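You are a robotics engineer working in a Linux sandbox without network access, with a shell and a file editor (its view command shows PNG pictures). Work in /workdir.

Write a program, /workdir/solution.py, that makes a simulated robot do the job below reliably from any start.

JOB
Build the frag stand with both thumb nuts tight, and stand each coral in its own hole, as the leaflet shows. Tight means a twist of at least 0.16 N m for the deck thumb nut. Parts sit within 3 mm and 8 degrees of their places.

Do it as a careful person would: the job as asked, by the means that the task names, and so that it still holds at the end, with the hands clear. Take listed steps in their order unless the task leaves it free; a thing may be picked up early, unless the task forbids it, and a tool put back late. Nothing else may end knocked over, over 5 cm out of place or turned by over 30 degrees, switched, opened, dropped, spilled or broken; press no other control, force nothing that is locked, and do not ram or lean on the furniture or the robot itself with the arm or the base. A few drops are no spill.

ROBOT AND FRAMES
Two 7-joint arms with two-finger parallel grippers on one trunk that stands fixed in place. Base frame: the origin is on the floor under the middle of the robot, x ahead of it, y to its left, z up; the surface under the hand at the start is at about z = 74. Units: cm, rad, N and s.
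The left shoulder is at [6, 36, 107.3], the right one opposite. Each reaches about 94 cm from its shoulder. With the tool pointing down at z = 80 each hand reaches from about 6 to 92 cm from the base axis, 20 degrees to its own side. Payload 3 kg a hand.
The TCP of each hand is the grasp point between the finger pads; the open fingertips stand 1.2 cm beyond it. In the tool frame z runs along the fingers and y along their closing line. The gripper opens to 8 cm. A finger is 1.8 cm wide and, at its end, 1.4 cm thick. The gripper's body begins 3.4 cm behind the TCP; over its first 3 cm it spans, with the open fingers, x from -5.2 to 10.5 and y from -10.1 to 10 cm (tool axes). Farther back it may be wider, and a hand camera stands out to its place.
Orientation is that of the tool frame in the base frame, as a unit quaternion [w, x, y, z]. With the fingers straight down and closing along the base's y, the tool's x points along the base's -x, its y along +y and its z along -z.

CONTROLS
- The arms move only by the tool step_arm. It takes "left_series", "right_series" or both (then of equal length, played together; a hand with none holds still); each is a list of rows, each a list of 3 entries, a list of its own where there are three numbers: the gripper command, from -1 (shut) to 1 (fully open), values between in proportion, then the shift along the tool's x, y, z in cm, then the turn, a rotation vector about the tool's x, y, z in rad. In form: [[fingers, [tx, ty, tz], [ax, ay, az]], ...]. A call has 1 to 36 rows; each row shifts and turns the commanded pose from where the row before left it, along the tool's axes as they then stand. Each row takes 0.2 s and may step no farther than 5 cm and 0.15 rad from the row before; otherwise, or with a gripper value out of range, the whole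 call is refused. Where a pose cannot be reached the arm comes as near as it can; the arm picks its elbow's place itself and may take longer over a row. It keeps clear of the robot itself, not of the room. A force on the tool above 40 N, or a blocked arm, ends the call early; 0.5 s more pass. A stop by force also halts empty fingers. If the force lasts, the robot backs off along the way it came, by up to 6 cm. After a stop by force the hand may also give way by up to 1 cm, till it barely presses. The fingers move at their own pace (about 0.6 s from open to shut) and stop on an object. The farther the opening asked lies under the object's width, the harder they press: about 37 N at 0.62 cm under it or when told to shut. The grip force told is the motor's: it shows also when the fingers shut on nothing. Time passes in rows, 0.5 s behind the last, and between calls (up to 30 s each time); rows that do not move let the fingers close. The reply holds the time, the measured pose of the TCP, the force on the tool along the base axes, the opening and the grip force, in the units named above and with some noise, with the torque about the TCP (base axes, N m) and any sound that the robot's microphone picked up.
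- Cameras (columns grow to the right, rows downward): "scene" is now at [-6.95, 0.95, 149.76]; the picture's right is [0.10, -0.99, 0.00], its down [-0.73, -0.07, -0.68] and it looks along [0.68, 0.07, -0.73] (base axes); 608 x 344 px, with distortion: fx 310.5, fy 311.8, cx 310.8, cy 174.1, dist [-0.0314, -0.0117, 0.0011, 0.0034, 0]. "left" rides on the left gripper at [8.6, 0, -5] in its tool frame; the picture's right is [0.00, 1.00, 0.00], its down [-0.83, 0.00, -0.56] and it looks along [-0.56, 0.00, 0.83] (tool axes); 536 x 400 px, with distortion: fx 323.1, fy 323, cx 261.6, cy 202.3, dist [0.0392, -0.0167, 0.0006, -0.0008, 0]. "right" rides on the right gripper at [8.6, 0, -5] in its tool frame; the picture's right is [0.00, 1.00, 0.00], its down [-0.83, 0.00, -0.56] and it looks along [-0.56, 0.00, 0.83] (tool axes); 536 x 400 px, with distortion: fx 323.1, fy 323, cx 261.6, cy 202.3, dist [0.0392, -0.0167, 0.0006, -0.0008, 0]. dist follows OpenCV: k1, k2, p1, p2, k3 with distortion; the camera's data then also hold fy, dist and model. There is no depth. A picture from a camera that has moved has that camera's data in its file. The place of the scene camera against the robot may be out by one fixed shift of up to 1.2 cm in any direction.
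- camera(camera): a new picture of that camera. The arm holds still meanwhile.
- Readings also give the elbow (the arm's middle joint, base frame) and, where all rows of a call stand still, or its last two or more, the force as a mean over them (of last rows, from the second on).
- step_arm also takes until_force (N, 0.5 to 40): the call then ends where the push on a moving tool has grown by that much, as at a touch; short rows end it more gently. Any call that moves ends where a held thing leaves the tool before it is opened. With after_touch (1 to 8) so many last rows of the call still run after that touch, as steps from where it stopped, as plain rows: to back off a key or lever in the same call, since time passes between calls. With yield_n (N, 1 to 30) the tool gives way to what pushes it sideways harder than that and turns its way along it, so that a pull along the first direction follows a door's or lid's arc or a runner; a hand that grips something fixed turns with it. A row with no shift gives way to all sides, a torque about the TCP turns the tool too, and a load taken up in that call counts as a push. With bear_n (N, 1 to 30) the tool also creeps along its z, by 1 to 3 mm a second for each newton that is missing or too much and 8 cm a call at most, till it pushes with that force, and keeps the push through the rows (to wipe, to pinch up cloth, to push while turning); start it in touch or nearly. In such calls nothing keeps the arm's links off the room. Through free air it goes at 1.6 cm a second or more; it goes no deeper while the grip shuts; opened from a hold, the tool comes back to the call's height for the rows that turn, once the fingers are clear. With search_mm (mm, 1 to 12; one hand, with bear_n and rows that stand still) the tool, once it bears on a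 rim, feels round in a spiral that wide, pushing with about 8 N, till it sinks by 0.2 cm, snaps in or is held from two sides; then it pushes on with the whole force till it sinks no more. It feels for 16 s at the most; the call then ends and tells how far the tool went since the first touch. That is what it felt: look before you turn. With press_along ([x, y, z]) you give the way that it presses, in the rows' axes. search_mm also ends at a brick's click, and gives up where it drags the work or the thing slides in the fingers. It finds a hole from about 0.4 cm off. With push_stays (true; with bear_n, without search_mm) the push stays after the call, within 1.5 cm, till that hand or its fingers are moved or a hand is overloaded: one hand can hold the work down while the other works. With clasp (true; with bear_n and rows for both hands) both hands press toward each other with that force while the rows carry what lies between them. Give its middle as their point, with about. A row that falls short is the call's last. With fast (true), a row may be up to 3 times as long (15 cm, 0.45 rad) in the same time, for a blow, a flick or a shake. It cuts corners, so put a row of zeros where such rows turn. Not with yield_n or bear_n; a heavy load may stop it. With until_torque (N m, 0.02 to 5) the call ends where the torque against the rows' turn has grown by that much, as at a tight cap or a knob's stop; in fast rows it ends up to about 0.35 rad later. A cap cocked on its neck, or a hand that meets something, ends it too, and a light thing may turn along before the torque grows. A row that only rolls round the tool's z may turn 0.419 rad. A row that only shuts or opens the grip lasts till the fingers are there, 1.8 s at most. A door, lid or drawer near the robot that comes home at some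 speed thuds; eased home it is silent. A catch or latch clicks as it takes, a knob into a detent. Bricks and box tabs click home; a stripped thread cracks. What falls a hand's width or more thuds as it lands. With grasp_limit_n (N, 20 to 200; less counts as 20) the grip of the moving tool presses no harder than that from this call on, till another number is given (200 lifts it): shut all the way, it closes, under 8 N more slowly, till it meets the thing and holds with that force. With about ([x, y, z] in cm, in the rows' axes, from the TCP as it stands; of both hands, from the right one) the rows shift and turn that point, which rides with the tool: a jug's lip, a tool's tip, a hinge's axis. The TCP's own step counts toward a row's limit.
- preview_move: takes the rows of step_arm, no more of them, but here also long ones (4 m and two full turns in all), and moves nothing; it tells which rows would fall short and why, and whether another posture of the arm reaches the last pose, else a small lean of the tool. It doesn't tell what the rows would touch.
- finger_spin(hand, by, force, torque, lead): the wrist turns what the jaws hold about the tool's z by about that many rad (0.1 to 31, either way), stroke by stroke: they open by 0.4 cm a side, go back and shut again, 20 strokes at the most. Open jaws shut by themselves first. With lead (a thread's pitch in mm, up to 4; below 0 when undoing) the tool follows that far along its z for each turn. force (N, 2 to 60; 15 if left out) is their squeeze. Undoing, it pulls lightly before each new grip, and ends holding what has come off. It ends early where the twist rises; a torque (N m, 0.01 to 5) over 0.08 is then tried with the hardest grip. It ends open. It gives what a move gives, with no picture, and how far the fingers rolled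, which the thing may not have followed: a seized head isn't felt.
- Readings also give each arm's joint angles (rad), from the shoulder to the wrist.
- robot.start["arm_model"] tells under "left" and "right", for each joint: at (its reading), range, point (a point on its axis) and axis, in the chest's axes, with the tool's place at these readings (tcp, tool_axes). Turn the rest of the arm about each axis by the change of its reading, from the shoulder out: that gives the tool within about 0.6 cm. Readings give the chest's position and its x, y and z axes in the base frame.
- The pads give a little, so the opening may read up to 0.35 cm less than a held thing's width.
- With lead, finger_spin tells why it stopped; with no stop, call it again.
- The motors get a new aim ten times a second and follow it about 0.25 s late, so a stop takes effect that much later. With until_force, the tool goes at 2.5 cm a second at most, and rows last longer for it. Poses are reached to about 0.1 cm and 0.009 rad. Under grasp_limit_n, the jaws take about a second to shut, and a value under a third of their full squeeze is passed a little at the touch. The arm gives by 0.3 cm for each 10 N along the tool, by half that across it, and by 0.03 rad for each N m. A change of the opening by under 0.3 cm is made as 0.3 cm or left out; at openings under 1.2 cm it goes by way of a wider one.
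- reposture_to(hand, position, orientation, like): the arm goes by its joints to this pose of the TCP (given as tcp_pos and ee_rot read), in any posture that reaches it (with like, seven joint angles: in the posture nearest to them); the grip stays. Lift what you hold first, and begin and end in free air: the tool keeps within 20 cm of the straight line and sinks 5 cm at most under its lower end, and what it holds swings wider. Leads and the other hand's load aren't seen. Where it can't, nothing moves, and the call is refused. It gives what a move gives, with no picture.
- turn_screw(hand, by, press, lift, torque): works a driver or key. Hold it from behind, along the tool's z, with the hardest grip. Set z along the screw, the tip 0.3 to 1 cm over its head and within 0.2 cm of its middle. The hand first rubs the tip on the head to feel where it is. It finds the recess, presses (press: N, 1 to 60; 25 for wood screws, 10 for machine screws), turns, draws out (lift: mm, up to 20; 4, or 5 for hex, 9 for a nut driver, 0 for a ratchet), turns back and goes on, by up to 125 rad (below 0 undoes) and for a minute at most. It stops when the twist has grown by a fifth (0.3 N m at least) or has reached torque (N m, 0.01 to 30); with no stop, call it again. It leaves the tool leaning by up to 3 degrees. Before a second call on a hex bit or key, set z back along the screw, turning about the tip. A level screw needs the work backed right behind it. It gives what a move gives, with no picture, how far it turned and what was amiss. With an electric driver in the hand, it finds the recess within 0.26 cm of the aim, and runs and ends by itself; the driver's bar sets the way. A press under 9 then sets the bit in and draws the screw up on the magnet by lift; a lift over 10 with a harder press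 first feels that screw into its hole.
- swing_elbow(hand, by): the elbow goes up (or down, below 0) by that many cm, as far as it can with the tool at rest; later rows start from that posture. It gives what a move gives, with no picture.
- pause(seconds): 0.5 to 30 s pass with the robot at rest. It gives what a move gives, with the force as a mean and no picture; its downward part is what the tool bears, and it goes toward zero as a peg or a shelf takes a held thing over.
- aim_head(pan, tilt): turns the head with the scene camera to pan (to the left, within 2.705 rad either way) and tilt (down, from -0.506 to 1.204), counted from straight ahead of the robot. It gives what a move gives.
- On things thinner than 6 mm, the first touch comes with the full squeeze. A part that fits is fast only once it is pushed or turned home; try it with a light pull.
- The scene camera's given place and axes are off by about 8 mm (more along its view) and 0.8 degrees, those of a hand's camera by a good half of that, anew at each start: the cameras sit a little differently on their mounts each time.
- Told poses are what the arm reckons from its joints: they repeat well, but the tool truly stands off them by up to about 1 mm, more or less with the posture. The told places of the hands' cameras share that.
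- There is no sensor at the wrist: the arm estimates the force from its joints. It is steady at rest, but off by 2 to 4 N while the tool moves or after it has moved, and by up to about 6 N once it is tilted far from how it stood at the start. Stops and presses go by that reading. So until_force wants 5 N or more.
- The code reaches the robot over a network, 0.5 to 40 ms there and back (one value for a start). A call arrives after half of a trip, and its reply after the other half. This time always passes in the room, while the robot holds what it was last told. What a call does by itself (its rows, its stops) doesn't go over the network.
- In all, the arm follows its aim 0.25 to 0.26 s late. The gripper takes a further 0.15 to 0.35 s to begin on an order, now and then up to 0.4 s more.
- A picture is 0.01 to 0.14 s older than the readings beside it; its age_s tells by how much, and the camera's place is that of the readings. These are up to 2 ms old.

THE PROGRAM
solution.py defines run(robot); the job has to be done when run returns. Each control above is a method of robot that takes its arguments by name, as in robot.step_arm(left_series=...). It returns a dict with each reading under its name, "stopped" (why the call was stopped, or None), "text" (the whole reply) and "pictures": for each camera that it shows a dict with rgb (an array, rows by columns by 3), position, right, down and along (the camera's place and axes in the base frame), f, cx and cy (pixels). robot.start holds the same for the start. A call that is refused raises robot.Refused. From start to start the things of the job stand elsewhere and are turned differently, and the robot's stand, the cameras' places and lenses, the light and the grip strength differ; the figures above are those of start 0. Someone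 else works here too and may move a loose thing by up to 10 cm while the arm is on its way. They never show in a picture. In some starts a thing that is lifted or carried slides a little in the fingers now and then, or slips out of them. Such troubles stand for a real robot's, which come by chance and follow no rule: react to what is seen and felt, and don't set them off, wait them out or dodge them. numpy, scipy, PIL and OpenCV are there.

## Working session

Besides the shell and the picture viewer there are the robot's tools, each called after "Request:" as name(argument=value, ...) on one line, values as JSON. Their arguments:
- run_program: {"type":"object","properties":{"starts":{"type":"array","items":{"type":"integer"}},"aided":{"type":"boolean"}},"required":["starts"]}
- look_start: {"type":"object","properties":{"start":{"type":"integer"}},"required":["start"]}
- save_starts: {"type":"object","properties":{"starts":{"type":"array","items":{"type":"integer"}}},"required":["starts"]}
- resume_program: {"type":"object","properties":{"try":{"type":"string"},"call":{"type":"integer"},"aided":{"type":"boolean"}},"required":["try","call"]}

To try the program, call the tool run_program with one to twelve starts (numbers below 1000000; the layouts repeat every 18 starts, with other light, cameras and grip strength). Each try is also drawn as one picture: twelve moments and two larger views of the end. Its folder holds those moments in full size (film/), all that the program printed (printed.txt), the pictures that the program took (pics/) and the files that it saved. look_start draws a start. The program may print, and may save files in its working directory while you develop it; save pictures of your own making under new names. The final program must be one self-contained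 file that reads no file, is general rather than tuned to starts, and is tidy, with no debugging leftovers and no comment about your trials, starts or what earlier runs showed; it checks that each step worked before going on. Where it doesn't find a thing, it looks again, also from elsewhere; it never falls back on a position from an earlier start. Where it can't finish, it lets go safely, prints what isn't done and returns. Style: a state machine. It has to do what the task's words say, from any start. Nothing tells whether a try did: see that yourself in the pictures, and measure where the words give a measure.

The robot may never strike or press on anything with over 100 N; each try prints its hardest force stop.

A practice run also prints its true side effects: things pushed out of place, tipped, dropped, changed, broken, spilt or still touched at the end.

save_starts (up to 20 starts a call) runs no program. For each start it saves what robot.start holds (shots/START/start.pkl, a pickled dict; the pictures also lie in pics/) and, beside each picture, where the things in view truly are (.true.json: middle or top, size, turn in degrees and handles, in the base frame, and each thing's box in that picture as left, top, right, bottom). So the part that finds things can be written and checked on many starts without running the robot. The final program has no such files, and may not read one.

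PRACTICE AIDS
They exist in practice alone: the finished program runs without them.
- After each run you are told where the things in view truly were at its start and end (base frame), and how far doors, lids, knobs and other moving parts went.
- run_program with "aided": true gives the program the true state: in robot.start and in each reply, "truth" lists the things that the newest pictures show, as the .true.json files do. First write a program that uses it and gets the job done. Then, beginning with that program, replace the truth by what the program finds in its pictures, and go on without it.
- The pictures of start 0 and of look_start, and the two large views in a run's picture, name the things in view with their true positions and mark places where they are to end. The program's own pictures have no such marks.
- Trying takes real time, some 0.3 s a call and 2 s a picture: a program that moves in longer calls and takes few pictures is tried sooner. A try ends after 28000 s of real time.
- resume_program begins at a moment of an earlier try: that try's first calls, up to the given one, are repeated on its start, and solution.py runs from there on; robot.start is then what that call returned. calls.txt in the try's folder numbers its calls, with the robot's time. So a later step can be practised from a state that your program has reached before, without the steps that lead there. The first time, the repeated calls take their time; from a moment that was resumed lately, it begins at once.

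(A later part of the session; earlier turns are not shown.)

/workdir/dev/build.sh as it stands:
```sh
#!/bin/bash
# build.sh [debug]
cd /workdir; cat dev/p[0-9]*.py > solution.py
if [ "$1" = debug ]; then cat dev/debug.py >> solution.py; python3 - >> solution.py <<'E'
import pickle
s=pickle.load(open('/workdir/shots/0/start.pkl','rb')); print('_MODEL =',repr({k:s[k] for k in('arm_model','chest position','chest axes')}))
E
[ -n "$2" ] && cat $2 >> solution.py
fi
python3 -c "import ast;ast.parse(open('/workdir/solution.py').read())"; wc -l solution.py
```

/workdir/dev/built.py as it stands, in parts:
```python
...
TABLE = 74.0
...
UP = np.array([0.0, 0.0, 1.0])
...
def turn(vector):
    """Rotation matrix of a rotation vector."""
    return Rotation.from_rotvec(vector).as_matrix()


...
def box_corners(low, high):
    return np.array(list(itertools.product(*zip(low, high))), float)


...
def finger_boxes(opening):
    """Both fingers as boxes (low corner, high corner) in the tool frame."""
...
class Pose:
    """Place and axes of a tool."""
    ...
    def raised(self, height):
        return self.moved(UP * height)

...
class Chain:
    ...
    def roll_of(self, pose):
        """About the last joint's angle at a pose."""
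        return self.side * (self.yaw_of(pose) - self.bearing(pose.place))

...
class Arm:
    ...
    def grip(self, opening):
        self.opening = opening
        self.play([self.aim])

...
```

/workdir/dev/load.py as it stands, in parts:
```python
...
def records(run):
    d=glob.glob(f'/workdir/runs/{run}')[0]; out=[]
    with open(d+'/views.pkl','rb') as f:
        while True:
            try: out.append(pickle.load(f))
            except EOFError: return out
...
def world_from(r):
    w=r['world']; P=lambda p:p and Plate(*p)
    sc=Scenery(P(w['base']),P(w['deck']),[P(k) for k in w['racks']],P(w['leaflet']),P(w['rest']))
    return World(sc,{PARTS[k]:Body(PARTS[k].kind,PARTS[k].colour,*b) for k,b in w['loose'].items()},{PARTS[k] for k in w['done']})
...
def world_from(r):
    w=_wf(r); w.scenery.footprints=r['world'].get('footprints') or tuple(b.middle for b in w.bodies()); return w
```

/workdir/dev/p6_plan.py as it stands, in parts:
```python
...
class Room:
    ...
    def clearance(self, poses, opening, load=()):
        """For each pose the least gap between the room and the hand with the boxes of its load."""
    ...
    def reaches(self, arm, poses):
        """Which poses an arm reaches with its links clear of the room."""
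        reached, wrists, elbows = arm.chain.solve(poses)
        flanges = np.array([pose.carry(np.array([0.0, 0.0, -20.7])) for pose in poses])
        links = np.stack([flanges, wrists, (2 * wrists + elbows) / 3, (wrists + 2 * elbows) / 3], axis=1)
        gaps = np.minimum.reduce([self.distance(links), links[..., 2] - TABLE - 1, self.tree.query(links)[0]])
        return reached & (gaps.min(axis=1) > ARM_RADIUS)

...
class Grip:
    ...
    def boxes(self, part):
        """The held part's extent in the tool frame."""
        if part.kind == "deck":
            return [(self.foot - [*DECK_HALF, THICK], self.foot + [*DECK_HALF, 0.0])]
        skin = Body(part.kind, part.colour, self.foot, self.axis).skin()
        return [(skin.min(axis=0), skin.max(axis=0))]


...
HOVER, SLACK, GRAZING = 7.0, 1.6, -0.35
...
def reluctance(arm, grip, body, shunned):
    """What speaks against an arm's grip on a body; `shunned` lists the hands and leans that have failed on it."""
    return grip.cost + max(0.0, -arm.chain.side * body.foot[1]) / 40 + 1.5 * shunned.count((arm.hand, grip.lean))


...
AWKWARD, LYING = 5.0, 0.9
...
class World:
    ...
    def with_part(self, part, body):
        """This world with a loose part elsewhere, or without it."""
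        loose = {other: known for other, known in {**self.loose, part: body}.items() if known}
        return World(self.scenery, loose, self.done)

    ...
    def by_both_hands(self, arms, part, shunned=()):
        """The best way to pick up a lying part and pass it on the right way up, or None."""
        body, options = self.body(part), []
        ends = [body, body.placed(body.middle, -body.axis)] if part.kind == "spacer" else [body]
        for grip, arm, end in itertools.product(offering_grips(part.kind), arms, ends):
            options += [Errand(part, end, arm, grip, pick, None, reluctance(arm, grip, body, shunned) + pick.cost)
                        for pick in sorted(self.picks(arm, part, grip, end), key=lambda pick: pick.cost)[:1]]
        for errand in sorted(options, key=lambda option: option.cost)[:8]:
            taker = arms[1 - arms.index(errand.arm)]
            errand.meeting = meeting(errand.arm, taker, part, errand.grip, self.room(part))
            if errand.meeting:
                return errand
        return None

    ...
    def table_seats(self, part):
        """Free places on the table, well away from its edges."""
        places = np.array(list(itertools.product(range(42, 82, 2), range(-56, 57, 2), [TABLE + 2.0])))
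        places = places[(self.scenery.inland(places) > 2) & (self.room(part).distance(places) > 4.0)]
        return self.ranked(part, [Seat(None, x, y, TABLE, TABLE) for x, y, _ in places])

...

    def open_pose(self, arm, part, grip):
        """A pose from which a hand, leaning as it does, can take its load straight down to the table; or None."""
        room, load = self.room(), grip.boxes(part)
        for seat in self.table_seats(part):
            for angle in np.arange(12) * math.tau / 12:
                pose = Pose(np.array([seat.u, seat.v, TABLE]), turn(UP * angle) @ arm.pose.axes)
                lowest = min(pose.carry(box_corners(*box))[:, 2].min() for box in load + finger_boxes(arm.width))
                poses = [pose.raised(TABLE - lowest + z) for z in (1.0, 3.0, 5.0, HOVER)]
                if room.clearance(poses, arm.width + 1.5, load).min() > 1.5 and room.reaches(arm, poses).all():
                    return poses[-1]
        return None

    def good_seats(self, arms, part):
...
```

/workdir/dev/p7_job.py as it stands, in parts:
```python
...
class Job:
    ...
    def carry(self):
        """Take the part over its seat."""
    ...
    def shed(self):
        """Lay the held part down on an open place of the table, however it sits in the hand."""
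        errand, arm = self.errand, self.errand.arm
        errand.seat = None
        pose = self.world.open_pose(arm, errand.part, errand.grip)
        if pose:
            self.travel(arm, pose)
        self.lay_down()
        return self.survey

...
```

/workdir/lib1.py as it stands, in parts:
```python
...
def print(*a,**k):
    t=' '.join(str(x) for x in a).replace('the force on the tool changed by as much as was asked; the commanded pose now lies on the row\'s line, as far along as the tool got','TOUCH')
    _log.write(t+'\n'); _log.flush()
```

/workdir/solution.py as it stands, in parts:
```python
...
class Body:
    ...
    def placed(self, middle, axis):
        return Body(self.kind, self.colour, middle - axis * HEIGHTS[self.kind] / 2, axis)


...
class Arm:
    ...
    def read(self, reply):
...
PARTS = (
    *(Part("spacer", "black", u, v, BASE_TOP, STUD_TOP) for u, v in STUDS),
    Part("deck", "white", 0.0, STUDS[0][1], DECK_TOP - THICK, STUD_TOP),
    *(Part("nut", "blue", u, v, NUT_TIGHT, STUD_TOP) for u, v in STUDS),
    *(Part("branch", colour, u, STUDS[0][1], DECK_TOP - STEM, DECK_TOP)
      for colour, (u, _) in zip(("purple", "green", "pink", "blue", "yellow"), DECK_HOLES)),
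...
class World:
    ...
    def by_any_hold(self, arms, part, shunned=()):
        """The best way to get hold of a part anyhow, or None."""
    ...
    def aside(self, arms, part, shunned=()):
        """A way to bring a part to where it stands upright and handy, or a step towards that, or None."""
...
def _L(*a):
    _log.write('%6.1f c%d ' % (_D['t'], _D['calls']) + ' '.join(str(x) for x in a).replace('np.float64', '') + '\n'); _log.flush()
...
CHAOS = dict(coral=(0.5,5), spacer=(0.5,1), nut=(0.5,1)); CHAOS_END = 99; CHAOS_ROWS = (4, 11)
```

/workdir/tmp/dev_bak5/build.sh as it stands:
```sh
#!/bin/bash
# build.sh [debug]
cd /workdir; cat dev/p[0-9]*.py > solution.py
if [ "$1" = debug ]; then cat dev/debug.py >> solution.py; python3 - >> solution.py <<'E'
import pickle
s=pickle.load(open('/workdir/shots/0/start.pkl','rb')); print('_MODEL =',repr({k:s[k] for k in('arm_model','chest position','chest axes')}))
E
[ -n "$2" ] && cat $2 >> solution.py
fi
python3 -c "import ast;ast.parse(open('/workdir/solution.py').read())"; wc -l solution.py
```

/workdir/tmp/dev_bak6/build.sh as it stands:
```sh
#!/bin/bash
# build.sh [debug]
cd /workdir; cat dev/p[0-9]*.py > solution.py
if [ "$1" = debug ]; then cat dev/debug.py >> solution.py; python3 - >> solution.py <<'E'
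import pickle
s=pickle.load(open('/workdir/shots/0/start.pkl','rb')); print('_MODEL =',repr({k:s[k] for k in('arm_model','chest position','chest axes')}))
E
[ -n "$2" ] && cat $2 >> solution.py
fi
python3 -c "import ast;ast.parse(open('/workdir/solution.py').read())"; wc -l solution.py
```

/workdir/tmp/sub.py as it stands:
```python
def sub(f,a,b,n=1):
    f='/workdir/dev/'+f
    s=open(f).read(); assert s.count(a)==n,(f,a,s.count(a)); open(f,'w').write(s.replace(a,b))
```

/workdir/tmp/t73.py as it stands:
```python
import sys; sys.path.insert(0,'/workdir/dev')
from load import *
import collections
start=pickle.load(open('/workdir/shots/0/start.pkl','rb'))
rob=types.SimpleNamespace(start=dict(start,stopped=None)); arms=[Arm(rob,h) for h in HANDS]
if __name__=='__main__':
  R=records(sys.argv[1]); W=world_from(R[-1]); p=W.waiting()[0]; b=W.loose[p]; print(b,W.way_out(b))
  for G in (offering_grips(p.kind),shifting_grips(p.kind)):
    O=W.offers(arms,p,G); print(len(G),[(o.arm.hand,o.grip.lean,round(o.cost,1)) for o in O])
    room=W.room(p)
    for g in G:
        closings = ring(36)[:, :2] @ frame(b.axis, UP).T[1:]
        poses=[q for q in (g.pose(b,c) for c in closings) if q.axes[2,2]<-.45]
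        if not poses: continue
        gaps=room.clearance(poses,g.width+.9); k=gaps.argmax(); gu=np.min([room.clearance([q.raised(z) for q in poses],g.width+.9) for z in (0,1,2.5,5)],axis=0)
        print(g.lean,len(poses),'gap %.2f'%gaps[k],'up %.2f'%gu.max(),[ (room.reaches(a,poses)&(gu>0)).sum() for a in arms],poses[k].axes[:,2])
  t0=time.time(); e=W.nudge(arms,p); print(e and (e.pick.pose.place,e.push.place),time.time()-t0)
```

View /workdir/tmp/a.png

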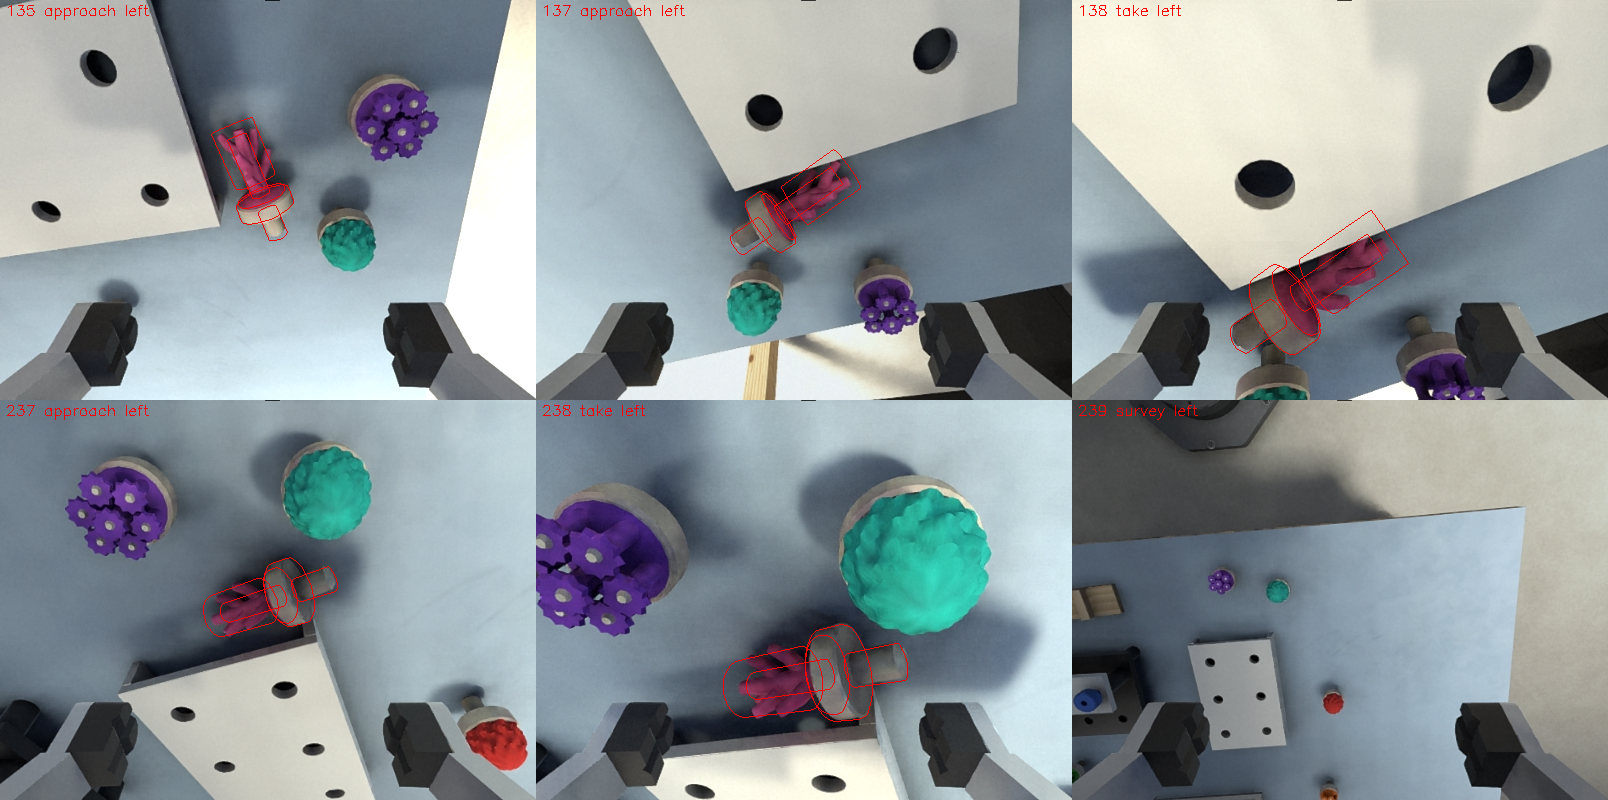

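```bash
cd /workdir/tmp; cp -r ../dev dev_bak7; cat t85.py; cat > e1.py <<'E'
from sub import sub
f='../dev/p6_plan.py'
sub(f,'''    return grip.cost + max(0.0, -arm.chain.side * body.foot[1]) / 40 + 1.5 * shunned.count((arm.hand, grip.lean))
''','''    failures = sum(hand == arm.hand and abs(lean - grip.lean) <= 25 * grip.rough for hand, lean in shunned)
    return grip.cost + max(0.0, -arm.chain.side * body.foot[1]) / 40 + 1.5 * failures
''')
sub(f,'''    def open_pose(self, arm, part, grip):
        """A pose from which a hand, leaning as it does, can take its load straight down to the table; or None."""
        room, load = self.room(), grip.boxes(part)
        for seat in self.table_seats(part):
            for angle in np.arange(12) * math.tau / 12:
                pose = Pose(np.array([seat.u, seat.v, TABLE]), turn(UP * angle) @ arm.pose.axes)
                lowest = min(pose.carry(box_corners(*box))[:, 2].min() for box in load + finger_boxes(arm.width))
                poses = [pose.raised(TABLE - lowest + z) for z in (1.0, 3.0, 5.0, HOVER)]
                if room.clearance(poses, arm.width + 1.5, load).min() > 1.5 and room.reaches(arm, poses).all():
                    return poses[-1]
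        return None
''','''    def open_poses(self, arm, part, grip):
        """Poses from which a hand, leaning as it does, can take its load straight down to the table."""
        room, load = self.room(), grip.boxes(part)
        for seat, angle in itertools.product(self.table_seats(part), np.arange(12) * math.tau / 12):
            pose = Pose(np.array([seat.u, seat.v, TABLE]), turn(UP * angle) @ arm.pose.axes)
            lowest = min(pose.carry(box_corners(*box))[:, 2].min() for box in load + finger_boxes(arm.width))
            poses = [pose.raised(TABLE - lowest + z) for z in (1.0, 3.0, 5.0, HOVER)]
            if room.clearance(poses, arm.width + 1.5, load).min() > 1.5 and room.reaches(arm, poses).all():
                yield poses[-1]

    def open_pose(self, arms, arm, part, grip):
        """The one of the first open poses that leaves a part easiest to pick up again, or None."""
        def effort(pose):
            body = grip.body(part, pose.raised(-HOVER))
            errand = body.tilt > LYING and self.with_part(part, body).by_both_hands(arms, part)
            return (errand.cost if errand else 2 * AWKWARD) + 0.08 * abs(arm.chain.roll_of(pose) - arm.roll)

        return min(itertools.islice(self.open_poses(arm, part, grip), 10), key=effort, default=None)
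''')
sub('../dev/p7_job.py','self.world.open_pose(arm,','self.world.open_pose(self.arms, arm,')
E
python e1.py
```

```text
from mc import *
# a toppled part is pinched, laid down in the open, and must then allow a hand-over
for seed in range(*map(int,sys.argv[1].split(':'))):
    L,W,p=case(seed); W.scenery.footprints=world_from(WS[L]).scenery.footprints; t0=time.time()
    e=W.by_any_hold(arms,p)
    if not e: print(seed,L,p,'no pinch',W.loose[p].middle); continue
    a=e.arm; keep=a.pose,a.width; a.pose,a.width=e.pick.pose,min(e.grip.width,3); del W.loose[p]
    pose=W.open_pose(a,p,e.grip); a.pose,a.width=keep
    if not pose: print(seed,L,p,'NO OPEN POSE',e.pick.pose.axes[:,2]); continue
    pose=pose.raised(e.pick.pose.place[2]-pose.place[2]); W.loose[p]=e.grip.body(p,pose)
    f=W.aside(arms,p)
    if not(f and f.meeting): print(seed,L,p,a.hand,pose.place,'then',f and ('meet' if f.meeting else 'SHIFT',round(f.cost,1)),round(time.time()-t0),flush=True)
print('end')
```

```bash
cd /workdir/tmp; python - <<'E'
from sub import sub
sub('../dev/p6_plan.py','for errand in sorted(options, key=lambda option: option.cost)[:8]:','for errand in sorted(options, key=lambda option: option.cost):')
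sub('t85.py','W.open_pose(a,p','W.open_pose(arms,a,p')
sub('t85.py',"print('end')","    else: print(p.kind[0]+'%.1f/%.0f'%(f.cost,time.time()-t0),end=' ',flush=True)\nprint('end')")
E
cat mc.py | head -40; (python t85.py 0:45 > o1.txt &  python t85.py 45:90 > o2.txt; wait); cat o1.txt o2.txt
```

```text
from t73 import *
import os
def worlds():
    if os.path.exists('/workdir/tmp/mcworlds.pkl'): return pickle.load(open('/workdir/tmp/mcworlds.pkl','rb'))
    out={}
    for d in sorted(glob.glob('/workdir/runs/0[23]*/views.pkl'))[::-1]:
        run=d.split('/')[-2]; L=int(run.split('start')[1])%18
        if L in out: continue
        with open(d,'rb') as f:
            try:
                while True:
                    r=pickle.load(f)
                    if r['state']=='approach': break
            except EOFError: continue
        if len(r['world']['loose'])==15 and 'rest' in r['world']: out[L]=dict(world=r['world'])
    pickle.dump(out,open('/workdir/tmp/mcworlds.pkl','wb')); return out
WS=worlds()
def free(W,p,b):
    s=b.skin(); s=b.middle+(s-b.middle)*.97; s[:,2]=np.maximum(s[:,2],74.3)
    if W.scenery.gaps(s).min()<(0 if b.tilt else .15): return False
    return all(np.linalg.norm(o.middle-b.middle)>9 or spatial.distance.cdist(o.skin(),s).min()>.4 and o.gap(b.spine())>1.5 for o in W.bodies(p))
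def slide(W,p,b,d):
    n=int(np.linalg.norm(d)/.2)+1
    for _ in range(n):
        c=b.placed(b.middle+d/n,b.axis)
        if not free(W,p,c): break
        b=c
    return b
def case(seed):
    rng=np.random.default_rng(seed)
    while True:
        L=rng.choice(sorted(WS)); W=world_from(WS[L]); p=PARTS[rng.choice([0,1]+list(range(5,16)))]
        W=W.before(p); W.loose={k:b for k,b in W.loose.items() if b.tilt==0 or k is p}; b=W.loose[p]
        tilt,z={'spacer':(90,75.08),'branch':(rng.uniform(99,110),75.35),'dome':(109,75.5),'polyp':(rng.uniform(92,98),75.45)}[p.kind]
        if seed>=1000: tilt,z=0,74+HEIGHTS[p.kind]/2
        b=b.placed(np.array([*(b.middle[:2]+rng.normal(0,1,2)),z]),turn(heading(rng.uniform(0,7))*math.radians(tilt))@UP)
        if not free(W,p,b): continue
        b=slide(W,p,b,heading(rng.uniform(0,math.tau))*rng.uniform(0,9)); W.loose[p]=b
        return L,W,p
def solve(seed,verbose=False):Traceback (most recent call last):
  File "<stdin>", line 3, in <module>
  File "/workdir/tmp/sub.py", line 3, in sub
    s=open(f).read(); assert s.count(a)==n,(f,a,s.count(a)); open(f,'w').write(s.replace(a,b))
      ~~~~^^^
FileNotFoundError: [Errno 2] No such file or directory: '/workdir/dev/t85.py'
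Traceback (most recent call last):
  File "/workdir/tmp/t85.py", line 8, in <module>
    pose=W.open_pose(a,p,e.grip); a.pose,a.width=keep
TypeError: World.open_pose() missing 1 required positional argument: 'grip'
Traceback (most recent call last):
  File "/workdir/tmp/t85.py", line 8, in <module>
    pose=W.open_pose(a,p,e.grip); a.pose,a.width=keep
TypeError: World.open_pose() missing 1 required positional argument: 'grip'
```

```bash
cd /workdir/tmp; python - <<'E'
from sub import sub
sub('../tmp/t85.py','W.open_pose(a,p','W.open_pose(arms,a,p')
sub('../tmp/t85.py',"print('end')","    else: print(p.kind[0]+'%.1f/%.0f'%(f.cost,time.time()-t0),end=' ',flush=True)\nprint('end')")
E
grep -n "option.cost)" ../dev/p6_plan.py; (python t85.py 0:45 > o1.txt &  python t85.py 45:90 > o2.txt; wait); cat o1.txt o2.txt
```

```text
463:        for errand in sorted(options, key=lambda option: option.cost):
p0.5/7 b0.3/7 b0.3/4 s0.9/11 p0.3/6 p0.3/6 b0.3/6 p0.3/5 b0.3/10 d0.3/6 p0.3/6 s0.9/11 b0.3/7 d0.3/7 p0.3/7 d0.3/8 d0.3/10 p0.5/6 b0.3/6 b1.3/8 b0.3/8 p0.3/6 b0.6/6 d0.3/5 b0.3/8 b0.4/7 b0.3/6 d0.3/5 d0.3/7 s0.9/9 b0.3/11 31 9 yellow dome coral no pinch [ 92.72 -13.88  75.5 ]
b0.3/5 b0.3/6 s0.9/9 b0.3/5 b0.3/6 d0.3/9 b0.3/10 b1.1/7 d0.3/9 p0.5/8 p0.5/7 p0.5/7 s0.9/14 end
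d0.3/7 d0.3/9 d0.3/7 b0.3/6 b0.3/6 p0.3/7 51 6 purple polyp coral no pinch [76.92  7.39 75.45]
p0.3/5 s1.0/10 b0.6/6 p0.4/6 d0.3/7 p0.4/9 b0.3/7 d0.3/7 b0.4/8 b2.4/12 b0.4/9 b0.3/6 p0.5/6 s1.0/8 p0.5/6 b0.3/7 b0.3/9 d0.3/6 b0.3/7 b0.3/9 p0.4/6 b0.3/8 d0.3/7 b0.7/8 p0.5/6 p0.4/5 b0.3/7 d0.3/6 d0.3/6 b0.3/7 p0.4/6 b0.3/10 d0.3/9 s0.9/13 p0.3/6 d0.3/12 b0.3/8 d0.3/8 end
```

```bash
cd /workdir/tmp; cat > t92.py <<'E'
from t73 import *
R=records('041_start170'); r=next(r for r in R if r['call']>572); del R
for yaw in np.arange(8)*math.tau/8:
    W=world_from(r); p=PARTS[r['part']]; b=W.loose[p]; W.loose[p]=b.placed(b.middle,turn(UP*yaw)@b.axis); t0=time.time()
    f0=W.aside(arms,p)
    e=W.by_any_hold(arms,p)
    a=e.arm; keep=a.pose,a.width; a.pose,a.width=e.pick.pose,min(e.grip.width,3); del W.loose[p]
    pose=W.open_pose(arms,a,p,e.grip); a.pose,a.width=keep
    pose=pose.raised(e.pick.pose.place[2]-pose.place[2]); W.loose[p]=e.grip.body(p,pose)
    f=W.aside(arms,p); print('first',bool(f0.meeting),pose.place,W.loose[p].axis,bool(f.meeting),round(f.cost,1),round(time.time()-t0))
E
python t92.py; cd ..; dev/build.sh; python tmp/names.py | tail -3; wc -l solution.py; grep -c "_L(\|CHAOS\|open(" solution.py
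```

```text
first False [58.   34.   75.66] [-0.44 -0.9  -0.01] True 0.8 8
first False [52.   26.   76.28] [-0.98  0.19 -0.01] True 1.3 8
first False [58.   34.   75.66] [-0.44 -0.9  -0.01] True 0.8 8
first False [52.   26.   75.83] [-0.95 -0.32 -0.01] True 1.3 7
first True [52.   26.   75.66] [ 0.9  -0.44 -0.01] True 0.8 7
first True [58.  34.  76.2] [-0.19 -0.98 -0.01] True 0.8 8
first True [52.   26.   75.66] [ 0.9  -0.44 -0.01] True 0.8 9
first True [58.   34.   75.75] [ 0.75 -0.66 -0.01] True 0.8 8
2502 solution.py
unused local expected in find_world
['Counter', 'Refused', 'T', '__name__', 'add', 'all', 'any', 'append', 'argmax', 'argmin', 'as_matrix', 'as_quat', 'as_rotvec', 'astype', 'cKDTree', 'camera', 'copy', 'default_rng', 'defaultdict', 'diagonal', 'finger_spin', 'from_matrix', 'from_quat', 'from_rotvec', 'fromkeys', 'get', 'index', 'insert', 'integers', 'items', 'join', 'keys', 'least_squares', 'max', 'mean', 'min', 'norm', 'normal', 'pause', 'pop', 'preview_move', 'prod', 'query', 'ravel', 'reduce', 'remove', 'reposture_to', 'reshape', 'shape', 'start', 'step_arm', 'sum', 'swapaxes', 'tolist', 'transpose', 'update', 'values']
long []
2502 solution.py
0
```

```bash
cd /workdir; cp solution.py tmp/clean_v2.py; python -c "import ast;ast.parse(open('solution.py').read())"; df -h /workdir | tail -1
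```

```text
/dev/vda        252G  9.7G   72G  12% /
```

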